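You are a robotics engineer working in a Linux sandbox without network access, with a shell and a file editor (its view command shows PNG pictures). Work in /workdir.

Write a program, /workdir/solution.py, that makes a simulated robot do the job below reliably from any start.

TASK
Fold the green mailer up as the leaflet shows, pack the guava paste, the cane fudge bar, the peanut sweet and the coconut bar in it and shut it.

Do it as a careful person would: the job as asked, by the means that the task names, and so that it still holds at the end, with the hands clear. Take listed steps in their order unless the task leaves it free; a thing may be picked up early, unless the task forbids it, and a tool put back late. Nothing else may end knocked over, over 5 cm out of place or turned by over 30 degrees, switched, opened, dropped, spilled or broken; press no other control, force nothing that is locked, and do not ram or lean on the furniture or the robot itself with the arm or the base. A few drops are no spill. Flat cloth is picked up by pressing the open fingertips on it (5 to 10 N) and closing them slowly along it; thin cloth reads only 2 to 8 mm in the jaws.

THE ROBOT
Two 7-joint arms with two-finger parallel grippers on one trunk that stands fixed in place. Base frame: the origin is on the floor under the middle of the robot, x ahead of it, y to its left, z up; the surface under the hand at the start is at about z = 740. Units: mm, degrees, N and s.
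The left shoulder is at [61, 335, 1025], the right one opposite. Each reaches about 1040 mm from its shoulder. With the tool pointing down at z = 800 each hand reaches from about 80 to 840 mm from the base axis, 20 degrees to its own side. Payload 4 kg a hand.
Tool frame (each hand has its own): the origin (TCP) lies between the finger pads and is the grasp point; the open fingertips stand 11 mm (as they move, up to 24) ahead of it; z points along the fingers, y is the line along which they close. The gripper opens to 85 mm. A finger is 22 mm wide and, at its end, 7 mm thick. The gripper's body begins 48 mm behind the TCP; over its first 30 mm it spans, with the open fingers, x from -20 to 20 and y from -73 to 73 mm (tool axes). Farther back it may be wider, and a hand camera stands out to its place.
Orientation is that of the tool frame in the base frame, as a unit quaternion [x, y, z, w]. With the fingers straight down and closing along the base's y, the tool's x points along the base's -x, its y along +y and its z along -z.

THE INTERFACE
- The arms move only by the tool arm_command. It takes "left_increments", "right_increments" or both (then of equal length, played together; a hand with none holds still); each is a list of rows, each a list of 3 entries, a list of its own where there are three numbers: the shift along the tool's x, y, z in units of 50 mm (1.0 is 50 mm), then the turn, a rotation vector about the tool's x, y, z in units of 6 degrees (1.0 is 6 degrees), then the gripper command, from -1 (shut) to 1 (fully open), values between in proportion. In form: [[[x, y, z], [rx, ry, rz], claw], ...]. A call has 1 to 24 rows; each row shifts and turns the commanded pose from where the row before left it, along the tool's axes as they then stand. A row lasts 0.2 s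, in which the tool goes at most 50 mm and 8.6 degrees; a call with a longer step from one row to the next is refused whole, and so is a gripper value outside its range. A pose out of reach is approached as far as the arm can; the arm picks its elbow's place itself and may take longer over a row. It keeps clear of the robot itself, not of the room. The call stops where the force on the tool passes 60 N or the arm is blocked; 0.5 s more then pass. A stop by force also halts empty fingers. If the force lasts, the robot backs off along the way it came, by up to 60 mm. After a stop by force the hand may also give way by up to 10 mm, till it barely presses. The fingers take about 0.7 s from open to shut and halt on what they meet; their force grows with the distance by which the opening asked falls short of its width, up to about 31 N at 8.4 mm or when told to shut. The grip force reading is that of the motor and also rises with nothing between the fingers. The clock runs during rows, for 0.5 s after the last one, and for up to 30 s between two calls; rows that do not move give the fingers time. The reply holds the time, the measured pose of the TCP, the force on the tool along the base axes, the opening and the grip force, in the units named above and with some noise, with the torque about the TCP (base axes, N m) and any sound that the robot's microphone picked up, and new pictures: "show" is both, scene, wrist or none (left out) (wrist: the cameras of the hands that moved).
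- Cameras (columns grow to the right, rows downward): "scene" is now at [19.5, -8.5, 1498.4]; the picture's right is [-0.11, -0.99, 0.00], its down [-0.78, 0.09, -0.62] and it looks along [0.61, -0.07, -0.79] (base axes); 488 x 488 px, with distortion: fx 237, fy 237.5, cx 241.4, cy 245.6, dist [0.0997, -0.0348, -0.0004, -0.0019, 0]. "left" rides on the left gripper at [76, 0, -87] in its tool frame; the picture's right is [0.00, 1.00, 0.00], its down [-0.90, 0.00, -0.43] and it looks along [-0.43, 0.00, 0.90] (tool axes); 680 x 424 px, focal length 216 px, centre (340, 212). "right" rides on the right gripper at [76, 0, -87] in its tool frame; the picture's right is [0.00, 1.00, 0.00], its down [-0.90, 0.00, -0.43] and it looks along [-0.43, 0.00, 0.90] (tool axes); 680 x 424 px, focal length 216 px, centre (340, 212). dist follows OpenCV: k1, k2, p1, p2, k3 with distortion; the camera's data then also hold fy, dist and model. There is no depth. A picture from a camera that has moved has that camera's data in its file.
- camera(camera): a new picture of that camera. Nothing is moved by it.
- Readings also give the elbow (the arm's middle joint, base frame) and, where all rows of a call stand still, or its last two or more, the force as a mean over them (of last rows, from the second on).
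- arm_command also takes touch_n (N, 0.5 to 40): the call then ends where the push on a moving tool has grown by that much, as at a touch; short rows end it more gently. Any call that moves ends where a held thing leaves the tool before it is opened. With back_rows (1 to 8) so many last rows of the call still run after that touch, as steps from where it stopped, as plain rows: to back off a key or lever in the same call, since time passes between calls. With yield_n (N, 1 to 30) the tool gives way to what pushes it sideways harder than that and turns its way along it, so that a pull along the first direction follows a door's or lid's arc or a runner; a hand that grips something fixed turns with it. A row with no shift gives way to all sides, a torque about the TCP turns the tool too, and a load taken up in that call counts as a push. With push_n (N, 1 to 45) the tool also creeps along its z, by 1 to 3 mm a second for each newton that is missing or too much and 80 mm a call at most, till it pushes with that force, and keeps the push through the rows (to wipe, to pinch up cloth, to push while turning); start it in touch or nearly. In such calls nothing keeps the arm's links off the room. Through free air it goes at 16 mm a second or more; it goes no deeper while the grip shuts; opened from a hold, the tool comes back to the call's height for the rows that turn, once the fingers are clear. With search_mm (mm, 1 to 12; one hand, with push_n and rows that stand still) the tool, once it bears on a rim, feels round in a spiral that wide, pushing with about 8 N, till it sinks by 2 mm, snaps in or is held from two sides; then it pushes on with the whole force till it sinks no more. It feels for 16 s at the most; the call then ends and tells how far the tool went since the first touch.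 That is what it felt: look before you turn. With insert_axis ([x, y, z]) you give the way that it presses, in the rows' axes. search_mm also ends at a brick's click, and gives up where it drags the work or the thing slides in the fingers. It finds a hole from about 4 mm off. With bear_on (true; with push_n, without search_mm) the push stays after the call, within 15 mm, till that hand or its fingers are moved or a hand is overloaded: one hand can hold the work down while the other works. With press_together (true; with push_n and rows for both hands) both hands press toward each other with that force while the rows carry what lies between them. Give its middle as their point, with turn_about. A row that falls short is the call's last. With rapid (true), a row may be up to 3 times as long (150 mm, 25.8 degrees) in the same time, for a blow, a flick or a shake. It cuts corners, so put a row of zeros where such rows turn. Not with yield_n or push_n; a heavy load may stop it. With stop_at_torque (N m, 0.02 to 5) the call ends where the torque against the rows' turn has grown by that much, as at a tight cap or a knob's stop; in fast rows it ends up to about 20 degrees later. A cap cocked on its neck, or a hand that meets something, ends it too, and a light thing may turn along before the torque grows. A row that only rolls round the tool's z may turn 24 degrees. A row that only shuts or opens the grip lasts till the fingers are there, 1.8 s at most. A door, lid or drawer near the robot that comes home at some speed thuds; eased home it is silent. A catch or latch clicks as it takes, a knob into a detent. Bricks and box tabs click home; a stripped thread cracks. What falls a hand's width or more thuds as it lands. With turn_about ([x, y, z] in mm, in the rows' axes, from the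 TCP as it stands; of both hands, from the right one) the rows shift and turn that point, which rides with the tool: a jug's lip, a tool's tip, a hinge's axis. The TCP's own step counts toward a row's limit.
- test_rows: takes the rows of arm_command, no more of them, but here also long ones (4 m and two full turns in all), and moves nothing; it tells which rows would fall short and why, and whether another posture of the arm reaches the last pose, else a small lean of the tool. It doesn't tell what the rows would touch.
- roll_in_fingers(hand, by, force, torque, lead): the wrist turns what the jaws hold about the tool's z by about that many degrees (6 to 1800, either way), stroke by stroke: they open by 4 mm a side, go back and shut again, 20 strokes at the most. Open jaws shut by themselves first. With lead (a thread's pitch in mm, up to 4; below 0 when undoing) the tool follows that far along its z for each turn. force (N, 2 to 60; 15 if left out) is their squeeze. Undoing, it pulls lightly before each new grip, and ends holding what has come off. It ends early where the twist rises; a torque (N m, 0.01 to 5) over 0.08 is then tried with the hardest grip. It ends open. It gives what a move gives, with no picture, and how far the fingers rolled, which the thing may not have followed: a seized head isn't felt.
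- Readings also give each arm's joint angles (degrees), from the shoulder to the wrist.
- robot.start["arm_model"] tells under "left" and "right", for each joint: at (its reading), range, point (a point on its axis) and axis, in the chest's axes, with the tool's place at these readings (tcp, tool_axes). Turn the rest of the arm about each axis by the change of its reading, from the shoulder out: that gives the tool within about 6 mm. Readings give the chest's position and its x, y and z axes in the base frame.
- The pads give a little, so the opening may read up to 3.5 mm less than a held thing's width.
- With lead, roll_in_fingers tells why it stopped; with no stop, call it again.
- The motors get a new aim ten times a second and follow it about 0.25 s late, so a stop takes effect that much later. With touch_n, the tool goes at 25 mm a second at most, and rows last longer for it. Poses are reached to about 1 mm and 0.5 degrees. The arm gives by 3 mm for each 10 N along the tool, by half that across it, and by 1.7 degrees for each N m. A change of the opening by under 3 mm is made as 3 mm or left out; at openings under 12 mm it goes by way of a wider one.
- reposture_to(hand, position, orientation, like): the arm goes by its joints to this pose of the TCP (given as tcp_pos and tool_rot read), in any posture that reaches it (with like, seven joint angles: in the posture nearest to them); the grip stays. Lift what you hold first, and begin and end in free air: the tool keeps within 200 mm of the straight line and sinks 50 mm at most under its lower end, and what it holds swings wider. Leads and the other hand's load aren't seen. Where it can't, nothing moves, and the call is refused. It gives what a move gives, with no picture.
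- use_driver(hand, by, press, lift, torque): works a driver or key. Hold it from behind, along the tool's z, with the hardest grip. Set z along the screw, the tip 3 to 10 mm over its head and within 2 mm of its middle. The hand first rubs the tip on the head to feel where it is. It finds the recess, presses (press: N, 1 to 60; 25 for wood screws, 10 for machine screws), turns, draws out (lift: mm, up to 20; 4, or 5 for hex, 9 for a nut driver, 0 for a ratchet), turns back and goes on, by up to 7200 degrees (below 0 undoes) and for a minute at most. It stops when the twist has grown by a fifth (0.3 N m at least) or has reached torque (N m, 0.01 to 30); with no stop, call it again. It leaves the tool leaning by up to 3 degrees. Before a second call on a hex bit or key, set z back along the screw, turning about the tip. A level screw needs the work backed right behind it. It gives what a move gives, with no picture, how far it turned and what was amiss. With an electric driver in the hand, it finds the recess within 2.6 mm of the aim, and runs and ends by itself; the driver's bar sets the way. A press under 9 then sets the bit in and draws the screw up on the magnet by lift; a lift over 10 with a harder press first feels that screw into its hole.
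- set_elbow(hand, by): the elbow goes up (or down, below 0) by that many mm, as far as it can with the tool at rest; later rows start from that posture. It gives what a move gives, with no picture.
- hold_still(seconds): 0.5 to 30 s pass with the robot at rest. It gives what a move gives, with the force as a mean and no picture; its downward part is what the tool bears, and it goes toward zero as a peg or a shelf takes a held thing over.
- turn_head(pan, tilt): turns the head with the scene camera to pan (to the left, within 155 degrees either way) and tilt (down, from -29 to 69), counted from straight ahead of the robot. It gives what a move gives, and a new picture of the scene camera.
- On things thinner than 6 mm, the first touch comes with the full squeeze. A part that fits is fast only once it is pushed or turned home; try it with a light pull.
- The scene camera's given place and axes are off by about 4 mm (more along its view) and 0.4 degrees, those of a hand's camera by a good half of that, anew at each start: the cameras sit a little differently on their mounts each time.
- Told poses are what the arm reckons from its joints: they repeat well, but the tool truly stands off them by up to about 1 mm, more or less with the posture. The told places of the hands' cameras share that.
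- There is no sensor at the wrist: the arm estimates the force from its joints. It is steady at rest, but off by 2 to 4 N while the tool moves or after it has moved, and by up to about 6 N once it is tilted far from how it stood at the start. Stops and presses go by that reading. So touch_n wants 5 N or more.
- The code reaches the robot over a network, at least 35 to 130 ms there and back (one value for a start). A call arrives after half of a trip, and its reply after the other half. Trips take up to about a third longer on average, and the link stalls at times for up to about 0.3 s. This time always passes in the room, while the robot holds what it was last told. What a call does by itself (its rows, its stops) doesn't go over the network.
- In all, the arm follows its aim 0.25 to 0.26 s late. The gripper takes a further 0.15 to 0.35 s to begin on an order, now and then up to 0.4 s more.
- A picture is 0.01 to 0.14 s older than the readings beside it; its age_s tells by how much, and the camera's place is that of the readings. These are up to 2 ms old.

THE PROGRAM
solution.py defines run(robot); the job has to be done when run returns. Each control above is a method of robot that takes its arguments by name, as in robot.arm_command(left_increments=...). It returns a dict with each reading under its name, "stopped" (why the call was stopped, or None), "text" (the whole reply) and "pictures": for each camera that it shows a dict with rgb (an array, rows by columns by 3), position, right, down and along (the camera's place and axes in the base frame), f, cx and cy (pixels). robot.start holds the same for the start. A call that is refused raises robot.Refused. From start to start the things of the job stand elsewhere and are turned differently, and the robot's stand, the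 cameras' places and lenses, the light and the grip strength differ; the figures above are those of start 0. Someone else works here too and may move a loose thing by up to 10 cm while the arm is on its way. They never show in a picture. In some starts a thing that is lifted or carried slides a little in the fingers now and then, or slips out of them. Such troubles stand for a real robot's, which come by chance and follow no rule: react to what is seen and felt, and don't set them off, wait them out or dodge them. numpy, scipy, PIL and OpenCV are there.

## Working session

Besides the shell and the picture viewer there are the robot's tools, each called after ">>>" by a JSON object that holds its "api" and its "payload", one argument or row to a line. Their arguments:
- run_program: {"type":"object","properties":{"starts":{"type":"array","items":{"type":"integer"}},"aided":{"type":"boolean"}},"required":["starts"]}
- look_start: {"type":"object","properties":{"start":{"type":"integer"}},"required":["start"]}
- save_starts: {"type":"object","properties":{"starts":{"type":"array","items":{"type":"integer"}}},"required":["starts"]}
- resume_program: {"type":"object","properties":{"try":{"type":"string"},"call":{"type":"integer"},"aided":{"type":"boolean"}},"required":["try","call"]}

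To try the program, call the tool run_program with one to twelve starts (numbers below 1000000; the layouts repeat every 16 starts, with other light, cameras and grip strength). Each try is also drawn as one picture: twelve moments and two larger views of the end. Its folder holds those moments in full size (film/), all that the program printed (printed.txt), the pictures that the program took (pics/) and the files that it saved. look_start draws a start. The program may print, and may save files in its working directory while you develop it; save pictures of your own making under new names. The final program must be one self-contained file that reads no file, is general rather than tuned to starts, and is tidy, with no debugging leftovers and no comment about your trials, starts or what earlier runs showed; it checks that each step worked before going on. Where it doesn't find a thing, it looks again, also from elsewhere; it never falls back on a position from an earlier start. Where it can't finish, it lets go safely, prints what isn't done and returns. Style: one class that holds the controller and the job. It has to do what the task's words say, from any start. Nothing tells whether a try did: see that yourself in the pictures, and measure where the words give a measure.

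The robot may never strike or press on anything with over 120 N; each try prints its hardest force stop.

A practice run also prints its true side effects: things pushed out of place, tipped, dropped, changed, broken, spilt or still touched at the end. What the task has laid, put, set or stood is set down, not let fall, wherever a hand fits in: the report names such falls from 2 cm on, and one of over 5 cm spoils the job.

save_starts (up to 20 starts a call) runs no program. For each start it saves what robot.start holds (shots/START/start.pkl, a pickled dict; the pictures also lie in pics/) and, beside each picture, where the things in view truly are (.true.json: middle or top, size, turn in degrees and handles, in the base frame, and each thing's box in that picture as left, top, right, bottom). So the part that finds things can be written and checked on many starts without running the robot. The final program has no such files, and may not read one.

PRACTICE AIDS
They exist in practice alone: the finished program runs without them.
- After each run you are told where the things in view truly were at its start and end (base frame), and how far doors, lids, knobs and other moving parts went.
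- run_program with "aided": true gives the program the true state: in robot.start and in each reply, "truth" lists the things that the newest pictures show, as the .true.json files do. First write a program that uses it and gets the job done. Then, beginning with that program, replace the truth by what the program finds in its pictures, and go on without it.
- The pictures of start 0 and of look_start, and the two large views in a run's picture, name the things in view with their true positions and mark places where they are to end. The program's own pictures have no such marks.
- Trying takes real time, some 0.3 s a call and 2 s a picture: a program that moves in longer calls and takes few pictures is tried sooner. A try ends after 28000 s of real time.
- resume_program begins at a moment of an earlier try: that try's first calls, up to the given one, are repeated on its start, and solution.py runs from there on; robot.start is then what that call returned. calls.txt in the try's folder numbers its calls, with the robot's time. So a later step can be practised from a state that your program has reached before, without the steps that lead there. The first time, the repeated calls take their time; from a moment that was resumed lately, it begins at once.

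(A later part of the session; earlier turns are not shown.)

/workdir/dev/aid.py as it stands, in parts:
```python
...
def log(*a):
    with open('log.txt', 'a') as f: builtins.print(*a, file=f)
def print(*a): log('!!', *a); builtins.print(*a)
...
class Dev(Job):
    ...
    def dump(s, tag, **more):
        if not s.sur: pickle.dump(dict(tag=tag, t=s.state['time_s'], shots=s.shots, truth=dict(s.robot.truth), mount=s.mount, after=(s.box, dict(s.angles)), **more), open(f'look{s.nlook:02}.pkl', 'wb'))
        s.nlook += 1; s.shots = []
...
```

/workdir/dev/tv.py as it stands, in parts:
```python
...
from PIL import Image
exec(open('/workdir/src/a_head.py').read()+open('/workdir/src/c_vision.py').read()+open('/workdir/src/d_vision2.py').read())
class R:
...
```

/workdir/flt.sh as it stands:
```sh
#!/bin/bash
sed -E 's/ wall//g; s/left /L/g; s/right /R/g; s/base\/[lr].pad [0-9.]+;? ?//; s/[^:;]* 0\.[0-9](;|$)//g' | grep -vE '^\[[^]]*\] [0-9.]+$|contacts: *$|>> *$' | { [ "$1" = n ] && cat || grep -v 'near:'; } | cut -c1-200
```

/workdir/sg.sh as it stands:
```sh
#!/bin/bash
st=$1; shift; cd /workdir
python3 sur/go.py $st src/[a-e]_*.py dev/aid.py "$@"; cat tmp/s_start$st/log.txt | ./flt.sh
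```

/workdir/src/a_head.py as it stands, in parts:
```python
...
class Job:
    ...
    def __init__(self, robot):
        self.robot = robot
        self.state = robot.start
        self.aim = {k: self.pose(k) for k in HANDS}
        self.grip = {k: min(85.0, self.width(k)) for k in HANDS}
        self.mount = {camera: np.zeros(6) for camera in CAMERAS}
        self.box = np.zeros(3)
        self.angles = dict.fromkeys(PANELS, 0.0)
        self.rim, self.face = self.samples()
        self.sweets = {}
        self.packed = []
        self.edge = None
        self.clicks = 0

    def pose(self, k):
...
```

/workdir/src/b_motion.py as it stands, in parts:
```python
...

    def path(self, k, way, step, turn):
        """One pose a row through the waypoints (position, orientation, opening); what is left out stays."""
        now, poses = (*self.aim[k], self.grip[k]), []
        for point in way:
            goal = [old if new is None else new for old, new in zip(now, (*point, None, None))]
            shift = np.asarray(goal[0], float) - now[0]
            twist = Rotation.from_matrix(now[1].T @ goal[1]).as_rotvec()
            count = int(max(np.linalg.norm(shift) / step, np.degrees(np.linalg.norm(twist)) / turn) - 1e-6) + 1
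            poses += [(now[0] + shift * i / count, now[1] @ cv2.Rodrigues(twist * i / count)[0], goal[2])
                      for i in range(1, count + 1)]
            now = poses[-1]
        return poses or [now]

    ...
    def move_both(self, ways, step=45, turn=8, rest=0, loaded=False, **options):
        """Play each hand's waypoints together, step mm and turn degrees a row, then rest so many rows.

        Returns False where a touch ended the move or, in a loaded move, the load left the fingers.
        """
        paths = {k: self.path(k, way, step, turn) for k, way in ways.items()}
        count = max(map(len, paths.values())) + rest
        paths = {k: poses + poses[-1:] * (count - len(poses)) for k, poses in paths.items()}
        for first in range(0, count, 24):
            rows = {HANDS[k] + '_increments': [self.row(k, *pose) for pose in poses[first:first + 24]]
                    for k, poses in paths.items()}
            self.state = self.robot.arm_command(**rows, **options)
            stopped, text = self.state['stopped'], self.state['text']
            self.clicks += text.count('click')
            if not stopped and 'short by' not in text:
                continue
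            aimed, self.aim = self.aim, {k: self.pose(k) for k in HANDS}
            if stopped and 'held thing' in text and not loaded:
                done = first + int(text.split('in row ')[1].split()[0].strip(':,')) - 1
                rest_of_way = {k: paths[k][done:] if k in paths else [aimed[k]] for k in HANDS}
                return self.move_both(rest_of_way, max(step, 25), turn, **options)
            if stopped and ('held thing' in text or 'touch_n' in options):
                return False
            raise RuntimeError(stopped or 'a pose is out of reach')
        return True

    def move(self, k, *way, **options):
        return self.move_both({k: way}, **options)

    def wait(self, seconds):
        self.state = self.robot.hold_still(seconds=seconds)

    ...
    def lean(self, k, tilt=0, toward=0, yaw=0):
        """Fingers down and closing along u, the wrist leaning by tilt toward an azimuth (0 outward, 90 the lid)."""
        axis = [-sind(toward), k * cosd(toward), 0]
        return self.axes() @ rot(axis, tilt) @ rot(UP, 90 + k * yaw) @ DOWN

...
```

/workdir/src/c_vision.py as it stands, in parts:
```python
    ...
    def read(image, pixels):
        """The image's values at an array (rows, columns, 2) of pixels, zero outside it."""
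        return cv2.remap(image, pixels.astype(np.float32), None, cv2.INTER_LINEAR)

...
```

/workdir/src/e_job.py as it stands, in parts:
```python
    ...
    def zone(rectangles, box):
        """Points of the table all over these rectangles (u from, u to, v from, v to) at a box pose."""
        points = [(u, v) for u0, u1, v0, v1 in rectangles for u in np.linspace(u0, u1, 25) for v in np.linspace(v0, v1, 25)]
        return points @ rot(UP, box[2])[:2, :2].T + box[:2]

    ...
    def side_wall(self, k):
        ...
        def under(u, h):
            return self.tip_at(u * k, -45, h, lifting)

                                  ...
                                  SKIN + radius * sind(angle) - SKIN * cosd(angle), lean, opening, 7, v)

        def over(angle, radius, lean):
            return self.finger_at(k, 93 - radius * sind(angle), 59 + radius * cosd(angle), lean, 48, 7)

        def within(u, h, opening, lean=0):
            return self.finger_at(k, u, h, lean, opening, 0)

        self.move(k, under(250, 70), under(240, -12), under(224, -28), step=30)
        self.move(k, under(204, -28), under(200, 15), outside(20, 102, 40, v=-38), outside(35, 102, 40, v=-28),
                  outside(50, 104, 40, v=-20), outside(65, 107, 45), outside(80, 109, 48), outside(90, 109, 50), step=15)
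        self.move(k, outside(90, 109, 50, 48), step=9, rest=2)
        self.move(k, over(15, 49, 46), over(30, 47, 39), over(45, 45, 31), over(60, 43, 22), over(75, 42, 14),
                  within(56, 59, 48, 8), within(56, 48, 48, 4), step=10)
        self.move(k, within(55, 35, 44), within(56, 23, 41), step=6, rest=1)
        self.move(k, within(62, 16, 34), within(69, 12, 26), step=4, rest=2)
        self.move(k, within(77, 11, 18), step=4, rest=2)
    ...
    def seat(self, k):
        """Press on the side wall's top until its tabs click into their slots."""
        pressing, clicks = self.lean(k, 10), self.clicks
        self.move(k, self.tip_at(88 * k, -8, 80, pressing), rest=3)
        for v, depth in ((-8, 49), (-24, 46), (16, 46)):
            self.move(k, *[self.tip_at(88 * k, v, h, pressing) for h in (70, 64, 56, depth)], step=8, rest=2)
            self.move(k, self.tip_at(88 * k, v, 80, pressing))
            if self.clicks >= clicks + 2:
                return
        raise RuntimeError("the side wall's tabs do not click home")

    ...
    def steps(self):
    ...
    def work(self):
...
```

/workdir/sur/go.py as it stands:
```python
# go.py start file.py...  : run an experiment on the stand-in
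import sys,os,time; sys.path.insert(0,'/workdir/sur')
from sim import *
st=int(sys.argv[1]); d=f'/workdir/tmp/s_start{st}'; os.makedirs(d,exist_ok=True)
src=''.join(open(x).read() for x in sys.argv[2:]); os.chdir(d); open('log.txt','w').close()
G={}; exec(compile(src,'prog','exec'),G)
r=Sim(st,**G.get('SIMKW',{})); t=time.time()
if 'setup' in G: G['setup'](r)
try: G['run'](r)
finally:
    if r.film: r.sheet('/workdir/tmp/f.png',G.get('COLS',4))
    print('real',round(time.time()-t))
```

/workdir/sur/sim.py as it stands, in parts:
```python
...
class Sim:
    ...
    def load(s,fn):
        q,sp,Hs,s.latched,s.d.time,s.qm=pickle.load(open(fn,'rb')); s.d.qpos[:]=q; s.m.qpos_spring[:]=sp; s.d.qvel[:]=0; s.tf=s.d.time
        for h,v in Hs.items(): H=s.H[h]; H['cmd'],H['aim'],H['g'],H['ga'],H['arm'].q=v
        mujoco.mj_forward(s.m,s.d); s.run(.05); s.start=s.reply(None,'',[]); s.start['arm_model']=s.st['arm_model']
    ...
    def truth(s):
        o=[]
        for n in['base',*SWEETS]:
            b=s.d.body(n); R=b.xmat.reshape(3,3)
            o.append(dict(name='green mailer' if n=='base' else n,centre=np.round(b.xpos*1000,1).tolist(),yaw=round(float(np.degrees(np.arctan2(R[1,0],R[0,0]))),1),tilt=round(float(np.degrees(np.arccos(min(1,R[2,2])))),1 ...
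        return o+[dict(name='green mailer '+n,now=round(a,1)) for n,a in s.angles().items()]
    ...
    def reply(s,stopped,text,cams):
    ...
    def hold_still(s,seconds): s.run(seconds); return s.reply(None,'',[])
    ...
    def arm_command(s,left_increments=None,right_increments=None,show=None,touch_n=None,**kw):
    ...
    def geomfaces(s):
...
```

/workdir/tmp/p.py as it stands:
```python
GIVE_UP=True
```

```bash
cd /workdir && python3 - <<'E'
import re
p='src/b_motion.py'; s=open(p).read()
s=s.replace("""            self.state = self.robot.arm_command(**rows, **options)
            stopped, text = self.state['stopped'], self.state['text']
            self.clicks += text.count('click')
""","""            self.note(self.robot.arm_command(**rows, **options))
            stopped, text = self.state['stopped'], self.state['text']
""")
s=s.replace("""        self.state = self.robot.hold_still(seconds=seconds)""","""        self.note(self.robot.hold_still(seconds=seconds))""")
s=s.replace("""    def path(self, k, way, step, turn):""","""    def note(self, reply):
        self.state = reply
        self.clicks += reply['text'].count('click')

    def path(self, k, way, step, turn):""")
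open(p,'w').write(s)
p='src/e_job.py'; s=open(p).read()
s=s.replace("""        pressing, clicks = self.lean(k, 10), self.clicks
""","""        pressing = self.lean(k, 10)
""").replace("if self.clicks >= clicks + 2:","if self.clicks >= 2:")
s=s.replace("""        self.move(k, under(250, 70), under(240, -12)""","""        self.clicks = 0
        self.move(k, under(250, 70), under(240, -12)""")
open(p,'w').write(s)
p='src/a_head.py'; s=open(p).read()
s=s.replace("        self.edge = None\n","        self.edge = None\n        self.table_views = []\n")
open(p,'w').write(s)
E
grep -rn "click" runs/02[0-3]*/log.txt | head; time ./sg.sh 10 tmp/p.py
```

```text
runs/020_start10/log.txt:26:    >> heard: click, click
The mailer is folded, packed and shut.
real 79
== step 0 finding the things call 0 t=0.0
[go_home:175] 1.1 R w=82.1/-9N L w=82.1/-9N
[scan:535] 7.0 R w=83.3/-9N L w=83.3/-9N
[scan:535] 12.6 R w=83.3/-9N L w=83.3/-9N
[scan:537] 17.5 R w=83.3/-9N L w=83.3/-9N
  survey#0 569.4,-45.0,-87.0 err 0.4,0.0,-0.0
   edge [407.   0.] [-1.4, -3.2, 0.3, -0.2, 0.1, 0.1] [1.5, 0.3, -0.1, 0.0, -0.1, -0.0] [-0.4, -0.3, -0.1, -0.1, 0.1, -0.0]
== step 1 bringing the mailer to the table's edge call 14 t=17.5
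[take:609] 19.4 R w=61.8/-9N
[take:621] 20.5 R w=61.8/-9N
[take:621] 21.4 R w=61.8/-9N
[take:622] 23.3 R w=34.1/11N
[take:623] 24.4 R w=34.1/11N
[shift_sweet:655] 25.9 R w=34.1/11N
[shift_sweet:655] 27.0 R w=34.1/11N
[release:630] 28.1 R w=47.5/-8N
[release:631] 29.4 R w=47.5/-8N
[position:761] 31.5 L w=83.3/-9N R w=74.0/-9N
  look position#1 569.1,-44.9,-87.0 err 0.1,0.1,0.0
[position:766] 32.6 R w=74.0/-9N
[position:767] 33.5 R e=0,-0,14 F=0,0,23 w=74.7/-6N
  look position#2 569.4,-44.5,-86.9 err 0.4,0.5,0.1
[drag:745] 35.6 R e=1,3,14 F=4,9,23
[drag:746] 36.1 R e=-0,0,14 F=0,-0,23
  look drag#3 456.6,-1.2,-89.9 err 0.6,0.3,-0.0
[position:773] 36.8 R w=74.0/-9N
[go_home:175] 39.5 R w=74.0/-9N L w=83.3/-9N
== step 2 raising the back call 41 t=44.1
  look back_wall#4 456.5,-1.3,-90.0 err 0.5,0.3,-0.1 back=0/-0
    >> WARN Lj4 limit
    >> contacts: r.back/Rlid wing 1.9
[press:788] 54.4 L e=-0,0,17 F=-0,1,30
    >> contacts: r.back/Rlid wing 2.5
    >> contacts: r.back/Rlid wing 2.0
    >> contacts: r.back/Rlid wing 2.3; lid/r.back 7.0; l.plug/tuck flap 2.0
[back_wall:825] 61.1 R e=1,3,6 F=2,7,10
    >> contacts: l.plug/tuck flap 1.9
    >> contacts: l.plug/tuck flap 1.5; back/r.back 1.6
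  look back_wall#5 452.2,-1.3,-91.2 err 0.0,0.1,0.0 back=82/84
== step 3 raising the front call 59 t=82.5
    >> WARN Lj4 limit; Lj5 limit
    >> WARN Lj5 limit
    >> contacts: base/l.back 12.4
    >> WARN Lj5 limit
[press:788] 86.4 L e=-2,0,14 F=-5,0,24
    >> contacts: base/l.back 12.0
    >> contacts: base/l.back 12.6; front/r.back 4.2
[front_wall:851] 92.2 R e=-0,-3,3 F=-0,-7,6
    >> contacts: base/l.back 12.7
    >> contacts: base/l.back 12.7
    >> contacts: base/l.back 12.6
    >> contacts: base/l.back 7.9
    >> WARN Lj5 limit
[press:788] 112.9 L e=-2,0,15 F=-5,0,25
  look front_wall#6 457.1,-2.8,-89.6 err 0.2,-0.0,-0.1 front=86/84
== step 4 turning the Rears in call 74 t=115.3
    >> contacts: r.back/Rback ear 3.5
    >> contacts: r.back/Rfront ear 3.5
  look ears#7 457.2,-2.7,-89.6 err 0.3,-0.0,-0.1 Rfroear=90/89 Rbacear=90/89
== step 5 turning the Lears in call 85 t=135.2
[press:788] 140.0 R e=2,0,15 F=5,0,26
  look ears#8 457.0,-1.8,-89.6 err 0.3,0.2,-0.1
    >> contacts: l.back/Lback ear 2.6
    >> contacts: l.back/Lfront ear 2.7
    >> WARN Lj5 limit
    >> WARN Lj5 limit
    >> WARN Lj5 limit
  look ears#9 456.7,-1.5,-89.6 err 0.1,0.4,-0.1 front=88/84 Lfroear=90/89 Lbacear=90/89
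== step 6 squaring thes call 103 t=160.8
    >> WARN Lj5 limit
    >> WARN Lj5 limit
    >> WARN Lj5 limit
    >> WARN Lj5 limit
  look square#10 456.8,-1.4,-89.6 err 0.1,0.5,0.0
[drag:745] 172.1 R e=0,4,15 F=1,10,25
[drag:746] 172.6 R e=0,0,15 F=0,0,25
  look drag#11 428.6,-0.3,-89.7 err 0.4,0.4,0.1
== step 7 rolling the Lside in call 115 t=172.6
    >> contacts: l.back/Linner 2.4
[side_wall:945] 179.7 L w=45.4/-8N
[side_wall:946] 182.0 L w=45.7/-7N
    >> WARN Lj5 limit; hands 7mm apart l.bcoupler/r.adriver
[side_wall:948] 183.3 L w=38.7/-7N
    >> WARN hands 0mm apart l.bcoupler/r.adriver
[side_wall:949] 184.8 L w=23.9/-5N
    >> WARN hands 0mm apart l.bcoupler/r.acoupler
[side_wall:950] 185.9 L w=16.1/-4N
    >> WARN click, click left
[side_wall:951] 187.2 L e=-0,-0,3 F=-1,-0,5 w=7.9/31N
[side_wall:959] 188.5 L w=41.4/-8N
    >> WARN Lj5 limit
[side_wall:960] 189.2 L w=41.4/-8N
[seat:967] 192.2 L e=-0,-0,11 F=-0,-0,18
== step 8 rolling the Rside in call 128 t=192.7
    >> WARN Lj5 limit
[pinch_wall:978] 193.8 L w=33.3/-8N
    >> WARN Lj5 limit
[pinch_wall:979] 195.3 L w=8.6/31N
[pinch_wall:982] 195.8 L e=-0,-0,4 F=-0,-0,6 w=8.6/31N
  look right_side#12 429.2,-0.5,-90.2 err 1.0,0.6,-0.4
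    >> contacts: r.back/Rinner 2.1
[side_wall:945] 205.5 R w=45.4/-8N
[side_wall:946] 207.8 R w=45.7/-7N
[side_wall:948] 209.1 R w=38.7/-7N
[side_wall:949] 210.6 R e=1,-0,3 F=2,0,5 w=24.2/-4N
[side_wall:950] 211.7 R e=1,-0,3 F=2,-0,4 w=16.4/-3N
    >> WARN click, click right
[side_wall:951] 213.0 R e=1,-0,3 F=1,-0,6 w=7.7/31N
[side_wall:959] 214.3 R w=41.4/-8N
[side_wall:960] 215.0 R w=41.4/-8N
[seat:967] 218.0 R e=-0,-0,11 F=-0,-0,19
== step 9 moving the box back from the edge call 148 t=218.5
    >> WARN Lj5 limit
[carry_in:1005] 220.3 L w=8.5/31N
    >> WARN Lj5 limit
[carry_in:1007] 222.2 L w=8.5/31N
    >> WARN Lj5 limit
[carry_in:1008] 223.5 L w=37.3/-8N
    >> WARN Lj5 limit
[carry_in:1009] 225.2 L w=37.3/-8N
    >> WARN Lj5 limit
[go_home:175] 226.7 L w=37.3/-8N
  look carry_in#13 589.2,-0.3,-90.2 err -0.6,0.2,-0.0
== step 10 packing the sweets call 160 t=233.0
[take:609] 234.5 R w=61.8/-9N
[take:621] 235.6 R w=61.8/-9N
[take:621] 236.5 R w=61.8/-9N
[take:622] 238.4 R w=34.1/11N
[take:623] 239.5 R w=34.1/11N
[pack_sweet:674] 243.4 R w=34.1/11N
[pack_sweet:675] 244.5 R w=34.1/11N
[pack_sweet:676] 245.4 R w=34.1/11N
[pack_sweet:677] 246.5 R w=38.4/-8N
[pack_sweet:678] 247.8 R w=38.4/-8N
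[pack_sweet:680] 249.3 R w=38.4/-8N
[take:609] 250.8 R w=65.8/-9N
[take:621] 251.9 R w=65.8/-9N
[take:621] 252.8 R w=65.8/-9N
[take:622] 254.7 R w=38.1/11N
[take:623] 255.8 R w=38.1/11N
[pack_sweet:674] 258.9 R w=38.1/11N
[pack_sweet:675] 260.0 R w=38.1/11N
[pack_sweet:676] 260.9 R w=38.1/11N
[pack_sweet:677] 262.0 R w=42.4/-8N
[pack_sweet:678] 263.3 R w=42.4/-8N
[pack_sweet:680] 264.6 R w=42.4/-8N
[take:609] 267.7 L w=67.9/-9N
[take:621] 268.8 L w=67.9/-9N
[take:621] 269.7 L w=67.9/-9N
[take:622] 271.6 L w=40.0/11N
[take:623] 272.7 L w=40.0/11N
[pack_sweet:674] 277.0 L w=40.0/11N
[pack_sweet:675] 277.9 L w=40.0/11N
[pack_sweet:676] 278.8 L w=40.0/11N
[pack_sweet:677] 279.9 L w=44.4/-8N
[pack_sweet:678] 281.2 L w=44.4/-8N
[pack_sweet:680] 282.5 L w=44.4/-8N
[take:609] 284.2 L w=83.3/-9N
[take:621] 285.3 L w=83.3/-9N
[take:621] 286.2 L w=83.3/-9N
[take:622] 288.1 L w=63.8/10N
[take:623] 289.2 L w=63.8/10N
[shift_sweet:655] 291.3 L w=63.8/10N
[shift_sweet:655] 292.4 L w=63.8/10N
[release:630] 293.5 L w=78.1/-9N
[release:631] 294.8 L w=78.1/-9N
[take:609] 297.9 L w=65.8/-9N
[take:621] 299.0 L w=65.8/-9N
[take:621] 299.9 L w=65.8/-9N
[take:622] 301.8 L w=38.1/11N
[take:623] 302.9 L w=38.1/11N
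[pack_sweet:674] 306.6 L w=38.1/11N
[pack_sweet:675] 307.5 L w=38.1/11N
[pack_sweet:676] 308.4 L w=38.1/11N
[pack_sweet:677] 309.5 L w=42.4/-8N
[pack_sweet:678] 310.8 L w=42.4/-8N
[pack_sweet:680] 312.3 L w=42.4/-8N
== step 11 shutting the lid call 227 t=312.3
  look fold_wings#14 589.3,-0.4,-90.2 err -0.5,0.1,0.0 lid=-1/-0 tuck=0/-0 Rwin=1/-0 Lwin=-1/-0
[fold_wings:1055] 320.4 R w=37.3/-8N L w=37.3/-8N
[fold_wings:1056] 322.3 R w=1.6/31N L w=2.0/31N
[fold_wings:1059] 325.8 R w=1.9/31N L w=1.9/31N
[fold_wings:1060] 329.9 R w=1.9/31N L w=1.9/31N
[leave_wing:1066] 331.0 R w=13.0/-7N
[leave_wing:1067] 331.9 R w=13.0/-7N
[fold_tuck:1073] 335.6 R w=47.5/-8N
[fold_tuck:1074] 337.7 R w=1.8/31N
[leave_wing:1066] 338.8 L w=13.0/-7N
[leave_wing:1067] 339.7 L w=13.0/-7N
    >> contacts: l.driver/lid 2.6
    >> contacts: l.driver/lid 9.4
[fold_tuck:1082] 356.8 R w=1.8/31N
[fold_tuck:1083] 360.3 R w=1.6/31N
[fold_tuck:1084] 361.4 R w=21.2/-7N
    >> contacts: l.driver/lid 1.0
[fold_tuck:1085] 362.1 R w=21.1/-7N
    >> contacts: l.driver/lid 1.5
    >> contacts: l.driver/lid 1.6; back/l.back 4.6
    >> contacts: back/l.back 4.5; l.driver/lid 5.9
    >> contacts: l.driver/lid 4.6
    >> contacts: l.driver/lid 11.9
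[close_lid:1105] 371.8 L e=0,1,6 F=0,2,11
    >> contacts: l.driver/lid 4.2
[close_lid:1107] 376.4 L e=-0,-0,19 F=-0,0,33
  look shut#15 592.3,1.2,-87.9 err -0.4,0.4,-0.1 lid=85/83 tuck=90/94 Rwin=90/87 Lwin=90/87
!! The mailer is folded, packed and shut.
real	1m19.388s
user	1m17.822s
sys	0m1.749s
```

```bash
cd /workdir && cat > tmp/z.py <<'E'
GIVE_UP=True
PTS={}
def setup(r):
    import numpy as np
    old=r.clear; r.faces=r.geomfaces(); r.stepname=0
    def clear():
        old()
        for i,V,E in r.faces:
            n=r.m.geom(i).name
            if n[1:2]=='.' or n in ('base','lid','tuck flap') or 'wall' in n or 'ear' in n or 'wing' in n:
                P=V@r.d.geom_xmat[i].reshape(3,3).T+r.d.geom_xpos[i]*1000
                P=P[(P[:,2]<766)]
                if len(P): PTS.setdefault((r.stepname,n[1:2]=='.'),[]).append(P)
    r.clear=clear
def plan(j):
    oa=j.attempt
    def attempt(what,step):
        j.raw.stepname=[w for w,_ in j.steps()].index(what); return oa(what,step)
    j.attempt=attempt
    j.work()
    pickle.dump({k:np.vstack(v) for k,v in PTS.items()},open('/workdir/tmp/zone.pkl','wb'))
E
./sg.sh 10 tmp/z.py | tail -1; python3 - <<'E'
import pickle,numpy as np,cv2,json
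Z=pickle.load(open('/workdir/tmp/zone.pkl','rb'))
im=np.full((900,1200,3),255,np.uint8)
px=lambda x,y:(int(600-y),int(1100-x))
for x in range(300,1000,100): cv2.line(im,px(x,-600),px(x,600),(220,220,220)); cv2.putText(im,str(x),px(x,590),0,.5,(0,0,0))
for y in range(-500,600,100): cv2.line(im,px(200,y),px(1100,y),(220,220,220)); cv2.putText(im,str(y),px(220,y),0,.5,(0,0,0))
for (s,h),P in sorted(Z.items(),key=lambda t:t[0][1]):
    if s in(0,1,10): continue
    if h:
        Q=P[P[:,0]>400]
        if len(Q): print(s,'x',Q[:,0].min().round(),Q[:,0].max().round(),'y',Q[:,1].min().round(),Q[:,1].max().round())
    for p in P: cv2.circle(im,px(*p[:2]),1,(0,0,255) if h else (0,180,0),-1)
for i in range(16):
    T={}
    for c in('scene','left','right'):
        for t in json.load(open(f'/workdir/shots/{i}/pics/000_{c}.true.json'))['things']: T.setdefault(t['name'],t)
    for n in('guava paste','cane fudge bar','peanut sweet','coconut bar'):
        if n in T:
            t=T[n]; b=cv2.boxPoints(((t['centre'][0],t['centre'][1]),(66,38),t['yaw']))
            cv2.polylines(im,[np.array([px(*q) for q in b])],True,(255,0,0)); cv2.putText(im,f'{i}{n[:2]}',px(t['centre'][0],t['centre'][1]+15),0,.4,(0,0,0))
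cv2.imwrite('/workdir/tmp/a.png',im)
E
```

```text
!! The mailer is folded, packed and shut.
2 x 400.0 680.0 y -284.0 81.0
3 x 421.0 489.0 y -39.0 109.0
4 x 400.0 574.0 y -241.0 37.0
5 x 400.0 572.0 y -43.0 238.0
6 x 418.0 471.0 y -40.0 -21.0
7 x 402.0 441.0 y -39.0 307.0
8 x 403.0 441.0 y -308.0 -21.0
```

View /workdir/tmp/a.png

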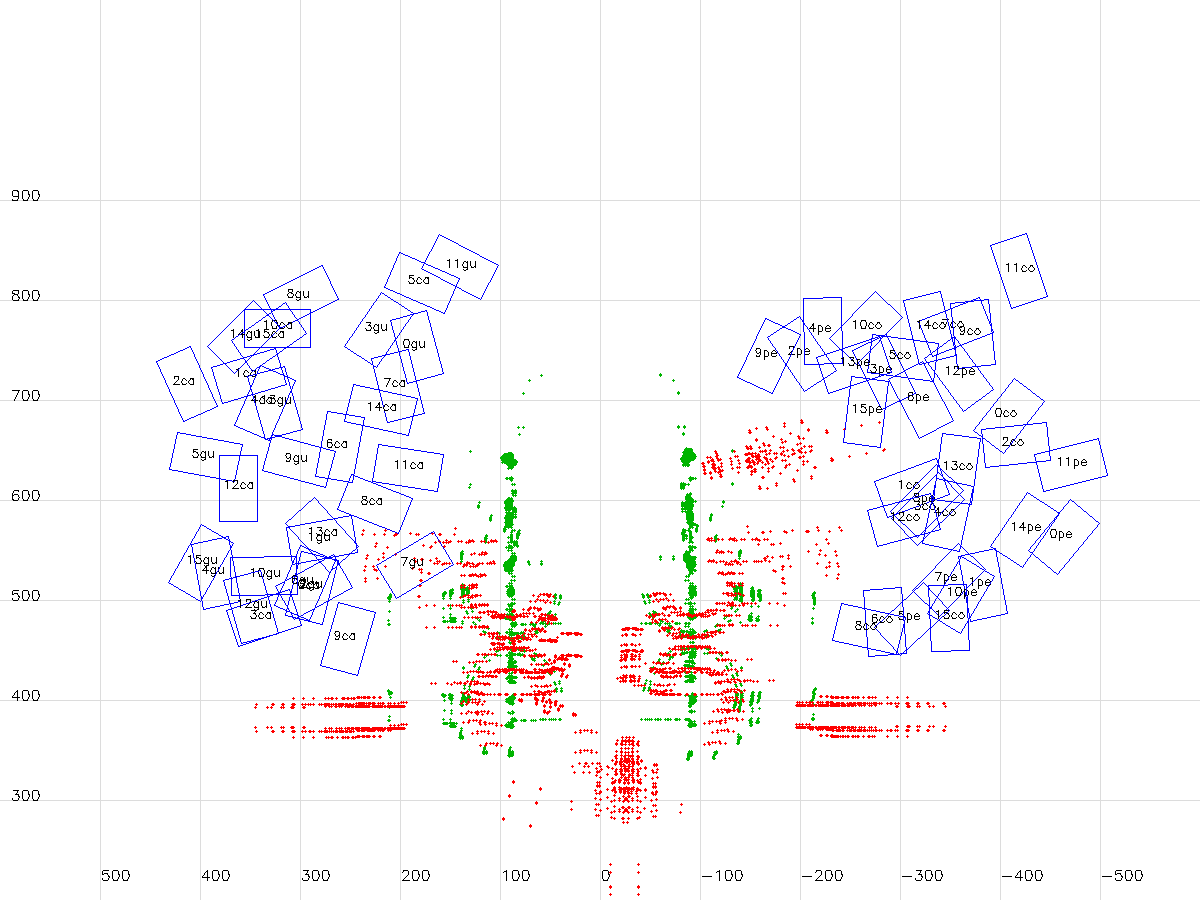

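```bash
cd /workdir && sed -i 's/^WORK_ZONE = .*/WORK_ZONE = [(-245, 245, 15, 122), (0, 290, 122, 232)]  # the table that the hands need while they fold/' src/a_head.py && cat > tmp/p2.py <<'E'
GIVE_UP=True
def plan(j):
    T0=j.raw.truth(); j.work()
    log('END',*[f"{t['name'][:5]}{t['centre']}{t['yaw']}" for t in j.raw.truth() if 'centre' in t])
E
export OMP_NUM_THREADS=1; (for s in 0 1 2 3 4 5 6 7; do python3 sur/go.py $s src/[a-e]_*.py dev/aid.py tmp/p2.py > tmp/o$s.txt 2>&1; done) & (for s in 8 9 11 12 13 14 15; do python3 sur/go.py $s src/[a-e]_*.py dev/aid.py tmp/p2.py > tmp/o$s.txt 2>&1; done) & wait
```

```text
(no output)
```

```bash
cd /workdir && for s in 0 1 2 3 4 5 6 7 8 9 11 12 13 14 15; do echo "--- $s: $(cat tmp/o$s.txt | tr '\n' ' ' | cut -c1-200) shifts: $(awk '/== step 10/{printf "| "} /\[shift_sweet/{n++; if(n%2) printf "s "}' tmp/s_start$s/log.txt)"; grep -hE 'UNREACH|arms |near table|Trace' tmp/s_start$s/log.txt | sort | uniq -c | head -5; grep -E "^END" tmp/s_start$s/log.txt | cut -c1-220; done
```

```text
--- 0: Trouble in bringing the mailer to the table's edge: the mailer does not slide to its place real 21  shifts: s 
--- 1: Trouble in shutting the lid: a wing is not between the fingers real 62  shifts: s s | 
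--- 2: The mailer is folded, packed and shut. real 86  shifts: s | s 
END green[593.2, 0.9, 741.2]-87.9 guava[579.6, 41.0, 770.5]-15.7 cane [580.1, -0.5, 770.5]165.0 peanu[577.7, -17.9, 751.5]161.3 cocon[580.0, 27.5, 751.5]-25.3
--- 3: The mailer is folded, packed and shut. real 89  shifts: s s | s 
END green[592.5, 1.0, 741.2]-87.6 guava[579.7, 38.6, 770.5]-29.5 cane [580.6, -7.0, 770.5]150.9 peanu[577.9, -21.4, 751.5]150.7 cocon[578.7, 26.2, 751.5]-33.2
--- 4: Trouble in shutting the lid: a wing is not between the fingers real 58  shifts: | 
--- 5: The mailer is folded, packed and shut. real 86  shifts: | s s 
END green[592.7, -1.5, 741.2]-88.5 guava[578.1, 35.0, 770.5]171.4 cane [577.5, -5.9, 770.5]-5.6 peanu[575.5, -24.7, 751.5]-11.4 cocon[579.5, 22.9, 751.5]-21.5
--- 6: Trouble in raising the back wall: the back wall does not stand real 26  shifts: 
--- 7: Trouble in shutting the lid: no posture real 65  shifts: s | 
      1     >> WARN left UNREACHED 49mm 10deg
--- 8: The mailer is folded, packed and shut. real 87  shifts: s s s | s 
END green[593.0, 1.2, 741.2]-87.4 guava[580.3, 38.6, 770.5]-36.1 cane [580.7, -10.6, 770.5]-36.2 peanu[578.5, -26.2, 751.5]149.7 cocon[577.2, 25.3, 751.5]-44.2
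--- 9: Trouble in shutting the lid: no posture real 63  shifts: s | 
      1     >> WARN left j7 limit; left UNREACHED 57mm 11deg
--- 11: Trouble in shutting the lid: a wing is not between the fingers real 67  shifts: s | s s 
      1     >> WARN right j7 limit; right UNREACHED 3mm 1deg
      1     >> WARN right j7 limit; right UNREACHED 8mm 3deg
      2     >> WARN right j7 limit; right UNREACHED 9mm 3deg
--- 12: Trouble in raising the front wall: force real 30  shifts: s 
      1     >> WARN arms 2mm apart
      1     >> WARN left j5 limit; arms -1mm apart
      1     >> WARN left j5 limit; arms -4mm apart
      1     >> WARN left j5 limit; arms 2mm apart
--- 13: The mailer is folded, packed and shut. real 85  shifts: s | 
END green[592.4, 0.5, 741.2]-88.0 guava[578.5, 40.6, 770.5]-19.6 cane [578.5, -1.6, 770.5]-18.2 peanu[574.7, -17.7, 751.5]157.3 cocon[576.9, 26.0, 751.5]156.4
--- 14: Trouble in shutting the lid: a wing is not between the fingers real 69  shifts: | s 
      1     >> WARN left j4 limit; left UNREACHED 3mm 1deg
--- 15: The mailer is folded, packed and shut. real 89  shifts: s | s 
END green[592.4, 0.9, 741.2]-87.5 guava[578.7, 39.2, 770.5]146.7 cane [579.4, -7.9, 770.5]146.8 peanu[575.5, -22.8, 751.5]-30.9 cocon[575.7, 27.5, 751.5]-36.3
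```

```bash
cd /workdir && for s in 0 6 12; do echo "--- $s"; cat tmp/s_start$s/log.txt | ./flt.sh | grep -vE 'w=[0-9.]+/-?[0-9]+N$' | tail -22; done; for s in 1 4 7 9 11 14; do echo "--- $s"; cat tmp/s_start$s/log.txt | ./flt.sh | tail -6 | cut -c1-250; done
```

```text
--- 0
== step 0 finding the things call 0 t=0.0
  survey#0 631.1,-126.1,7.1 err 0.1,0.9,0.1
   edge [407.   0.] [-0.2, -0.4, 1.1, 0.0, -0.0, 0.0] [-0.0, 0.8, -0.0, 0.1, 0.0, -0.0] [-0.3, 0.5, -0.4, 0.0, 0.0, -0.0]
== step 1 bringing the mailer to the table's edge call 14 t=17.9
  look position#1 630.9,-126.1,7.0 err -0.1,0.9,0.0
[position:767] 33.1 R e=0,-0,14 F=0,0,23
  look position#2 631.3,-125.5,7.2 err 0.3,1.5,0.2
[drag:745] 40.5 R e=4,-0,13 F=9,-1,23
[drag:746] 41.0 R e=0,-0,14 F=1,-0,23
  look drag#3 458.8,0.6,-93.9 err -51.6,53.1,-96.9
[drag:745] 41.7 R e=2,3,13 F=4,7,23
[drag:746] 42.2 R e=-0,0,14 F=0,0,23
  look drag#4 457.5,1.1,-91.8 err -53.7,50.6,-96.8
[drag:745] 42.9 R e=0,1,14 F=1,3,23
[drag:746] 43.4 R e=0,0,14 F=0,0,23
  look drag#5 438.5,40.4,-119.3 err -72.8,89.9,-124.5
[drag:745] 45.1 R e=2,-3,13 F=4,-8,23
[drag:746] 45.6 R e=0,-0,14 F=0,-0,23
  look drag#6 458.5,28.9,-111.1 err -93.1,78.4,-134.2
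!! Trouble in bringing the mailer to the table's edge: the mailer does not slide to its place
   TRUE green[551.6, -49.5, 741.2]23.1 guava[717.0, 250.0, 750.0]-180.0 cane [512.0, 288.0, 750.0]-14.0 peanu[563.0, -464.0, 749.0]140.0 cocon[684.0, -409.0, 749.0]142.0 front=0 back=0 lid=-0 tuck=-0 
--- 6
[drag:746] 33.5 R e=0,0,14 F=-0,-0,23
  look drag#4 454.0,4.5,-89.3 err -114.2,43.4,-132.2
[drag:745] 34.2 R e=-3,-2,13 F=-8,-4,23
[drag:746] 34.7 R e=-0,-0,14 F=-1,-0,23
  look drag#5 454.1,6.8,-91.6 err -116.4,51.3,-133.8
[drag:745] 35.4 R e=-3,-2,13 F=-7,-6,23
[drag:746] 35.9 R e=-0,-0,14 F=-0,-0,23
  look drag#6 457.4,0.6,-91.1 err -117.3,48.7,-134.6
== step 2 raising the back call 43 t=43.9
  look back_wall#7 461.2,-4.0,-91.8 err -113.5,44.1,-135.3 back=0/0
    >> contacts: front/r.follower 1.6
    >> WARN Lj4 limit
[press:788] 54.2 L e=0,-0,17 F=0,-0,30
    >> contacts: front/r.back 1.8
    >> contacts: front/r.back 2.0; Lfront ear/r.follower 2.0; Lfront ear/r.link 3.1
    >> contacts: Lfront ear/r.link 1.6; Lfront ear/r.cam 4.2;
[back_wall:825] 60.9 R e=7,9,5 F=18,23,8
    >> contacts: Lfront ear/r.cam 4.2; base/r.back 8.5
    >> contacts: base/r.back 1.2; base/r.coupler 1.2;
  look back_wall#8 415.1,-13.0,-139.8 err -117.5,17.1,-175.8 tilt 58.9 back=62/40 lid=-0/19
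!! Trouble in raising the back: the back does not stand
   TRUE green[532.6, -30.1, 806.3]36.0 guava[517.0, 295.0, 750.0]157.0 cane [653.0, 260.0, 750.0]170.0 peanu[700.0, -321.0, 749.0]-152.0 cocon[478.0, -285.0, 749.0]4.0 front=-0 back=40 lid=19 tuck=0 R
--- 12
  look back_wall#5 453.2,-4.6,-89.2 err -110.8,45.9,-134.7 back=0/0
[press:788] 65.9 L e=0,-0,17 F=-0,-0,30
    >> contacts: front/r.back 1.8
    >> contacts: front/r.back 2.2; Lfront ear/r.follower 2.8; front/r.link 1.1; Lfront ear/r.link 1.1
    >> contacts: Lfront ear/r.link 1.8; front/r.link 1.9; base/r.link 7.5; front/r.palm 4.3; Lfront ear/r.vis 21.8; base/r.back 4.4; front/r.vis 1.6
[back_wall:825] 72.6 R e=3,4,9 F=8,10,16
    >> contacts: base/r.link 2.7; base/r.back 4.8; front/r.palm 2.3; front/r.vis 4.2; Lfront ear/r.vis 17.6
    >> contacts: front/r.palm 1.4; front/r.vis 2.6; Lfront ear/r.vis 3.3;
  look back_wall#6 515.4,-17.2,-140.6 err -24.8,21.3,177.0 tilt 39.7 back=71/16 lid=-8/24
== step 3 raising the front call 64 t=94.0
    >> contacts: l.cam/tuck flap 4.2; l.coupler/Rlid wing 4.4; l.coupler/lid 2.9; l.back/lid 2.4
    >> WARN Lj5 limit; arms 2mm apart
    >> contacts: l.coupler/lid 7.2; l.back/lid 5.2; l.cam/tuck flap 7.9; l.coupler/Rlid wing 7.3
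    >> WARN Lj5 limit; arms -1mm apart
[press:787] 97.6 L e=1,-1,6 F=2,-2,10
    >> contacts: l.coupler/lid 5.7; l.back/lid 33.9; l.cam/tuck flap 6.6; l.coupler/Rlid wing 4.8; l.follower/lid 3.3
    >> WARN Lj5 limit; arms -4mm apart
[press:788] 98.5 L e=0,1,21 F=1,3,36
    >> contacts: l.follower/lid 3.0; l.back/lid 31.9; l.cam/tuck flap 4.8
    >> WARN arms 2mm apart
!! Trouble in raising the front: force
   TRUE green[600.5, -100.0, 755.7]19.6 guava[493.0, 349.0, 750.0]-164.0 cane [612.0, 362.0, 750.0]-180.0 peanu[726.0, -359.0, 749.0]-144.0 cocon[557.0, -340.0, 749.0]180.0 front=-0 back=15 lid=34 tuc
--- 1
[pack_sweet:680] 313.7 L w=42.4/-8N
== step 11 shutting the lid call 227 t=313.7
  look fold_wings#14 589.0,-0.6,-90.2 err -0.4,-0.1,0.0 lid=-0/-0 tuck=0/-0 Rwin=2/-0 Lwin=2/-0
[fold_wings:1055] 321.8 R w=37.3/-8N L w=37.3/-8N
!! Trouble in shutting the lid: a wing is not between the fingers
   TRUE green[587.1, -0.7, 741.3]-90.0 guava[593.5, 33.4, 770.6]-6.0 cane [589.0, -27.0, 770.5]-3.2 peanu[587.5, -27.0, 751.6]-3.8 cocon[590.6, 32.0, 751.6]-3.8 front=85 back=89 lid=1 tuck=0 Rfroear=8
--- 4
== step 11 shutting the lid call 205 t=283.3
  look fold_wings#14 589.1,-0.3,-90.1 err -0.4,0.2,0.1 lid=-0/-0 tuck=0/-0 Rwin=2/-0 Lwin=2/-0
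[fold_wings:1055] 291.4 R w=37.3/-8N L w=37.3/-8N
[fold_wings:1056] 293.3 L w=1.3/31N
!! Trouble in shutting the lid: a wing is not between the fingers
   TRUE green[588.1, -0.4, 741.2]-90.2 guava[591.7, 34.0, 770.4]174.7 cane [591.9, -28.5, 770.5]178.7 peanu[588.7, -27.0, 751.5]179.8 cocon[589.9, 34.6, 751.5]174.5 front=85 back=89 lid=0 tuck=0 Rfroe
--- 7
== step 11 shutting the lid call 216 t=301.0
    >> contacts: lid/r.back 1.3
  look fold_wings#14 565.7,-138.0,-148.5 err 16.4,53.7,-88.4 tilt 3.1 lid=15/-3 tuck=0/-0 Rwin=41/-0 Lwin=60/-0
    >> WARN LUNREACHED 49mm 10deg
!! Trouble in shutting the lid: no posture
   TRUE green[550.5, -191.7, 741.2]-59.4 guava[543.6, -152.7, 770.5]-158.1 cane [591.1, -30.0, 750.0]-0.2 peanu[561.9, -212.0, 751.5]24.6 cocon[540.2, -156.5, 751.5]23.1 front=85 back=85 lid=-0 tuck=-
--- 9
[pack_sweet:680] 297.2 L w=42.4/-8N
== step 11 shutting the lid call 216 t=297.2
  look fold_wings#14 590.3,5.4,-152.2 err 0.3,0.5,-0.1 lid=2/-0 tuck=-10/-0 Rwin=2/-0 Lwin=-1/-0
    >> WARN Lj7 limit; LUNREACHED 57mm 11deg
!! Trouble in shutting the lid: no posture
   TRUE green[590.0, 4.9, 741.2]-152.1 guava[605.2, -10.7, 765.7]175.3 cane [581.3, -39.2, 771.5]-155.2 peanu[612.8, -70.6, 749.0]27.8 cocon[617.9, 25.3, 751.5]-54.6 front=85 back=85 lid=-0 tuck=-0 Rf
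--- 11
== step 11 shutting the lid call 242 t=326.4
  look fold_wings#15 589.6,-6.4,-92.7 err -0.2,0.1,0.1 lid=-4/-4 tuck=-10/-0 Rwin=2/-0 Lwin=2/-0
[fold_wings:1055] 334.5 R w=37.3/-8N L w=37.3/-8N
[fold_wings:1056] 336.4 R w=1.5/31N
!! Trouble in shutting the lid: a wing is not between the fingers
   TRUE green[590.3, -6.6, 741.3]-92.6 guava[594.3, 30.4, 770.7]-8.9 cane [589.4, -25.6, 770.6]174.7 peanu[586.7, -28.5, 751.6]-6.0 cocon[592.1, 30.1, 751.7]-9.0 front=85 back=90 lid=-4 tuck=0 Rfroear
--- 14
  look fold_wings#14 562.4,-173.4,-112.8 err 7.7,10.3,-25.9 back=81/85 lid=2/-34 tuck=0/-0 Rwin=89/-0 Lwin=20/-0
    >> WARN Lj4 limit; LUNREACHED 3mm 1deg
[fold_wings:1055] 333.6 R w=37.3/-8N L w=37.3/-8N
    >> WARN Lj4 limit
!! Trouble in shutting the lid: a wing is not between the fingers
   TRUE green[554.7, -183.7, 741.2]-86.9 guava[562.1, -131.2, 770.5]177.3 cane [591.1, -30.0, 750.0]-0.2 peanu[555.3, -194.4, 751.5]-7.3 cocon[560.4, -136.9, 751.5]177.2 front=85 back=85 lid=-34 tuck=
```

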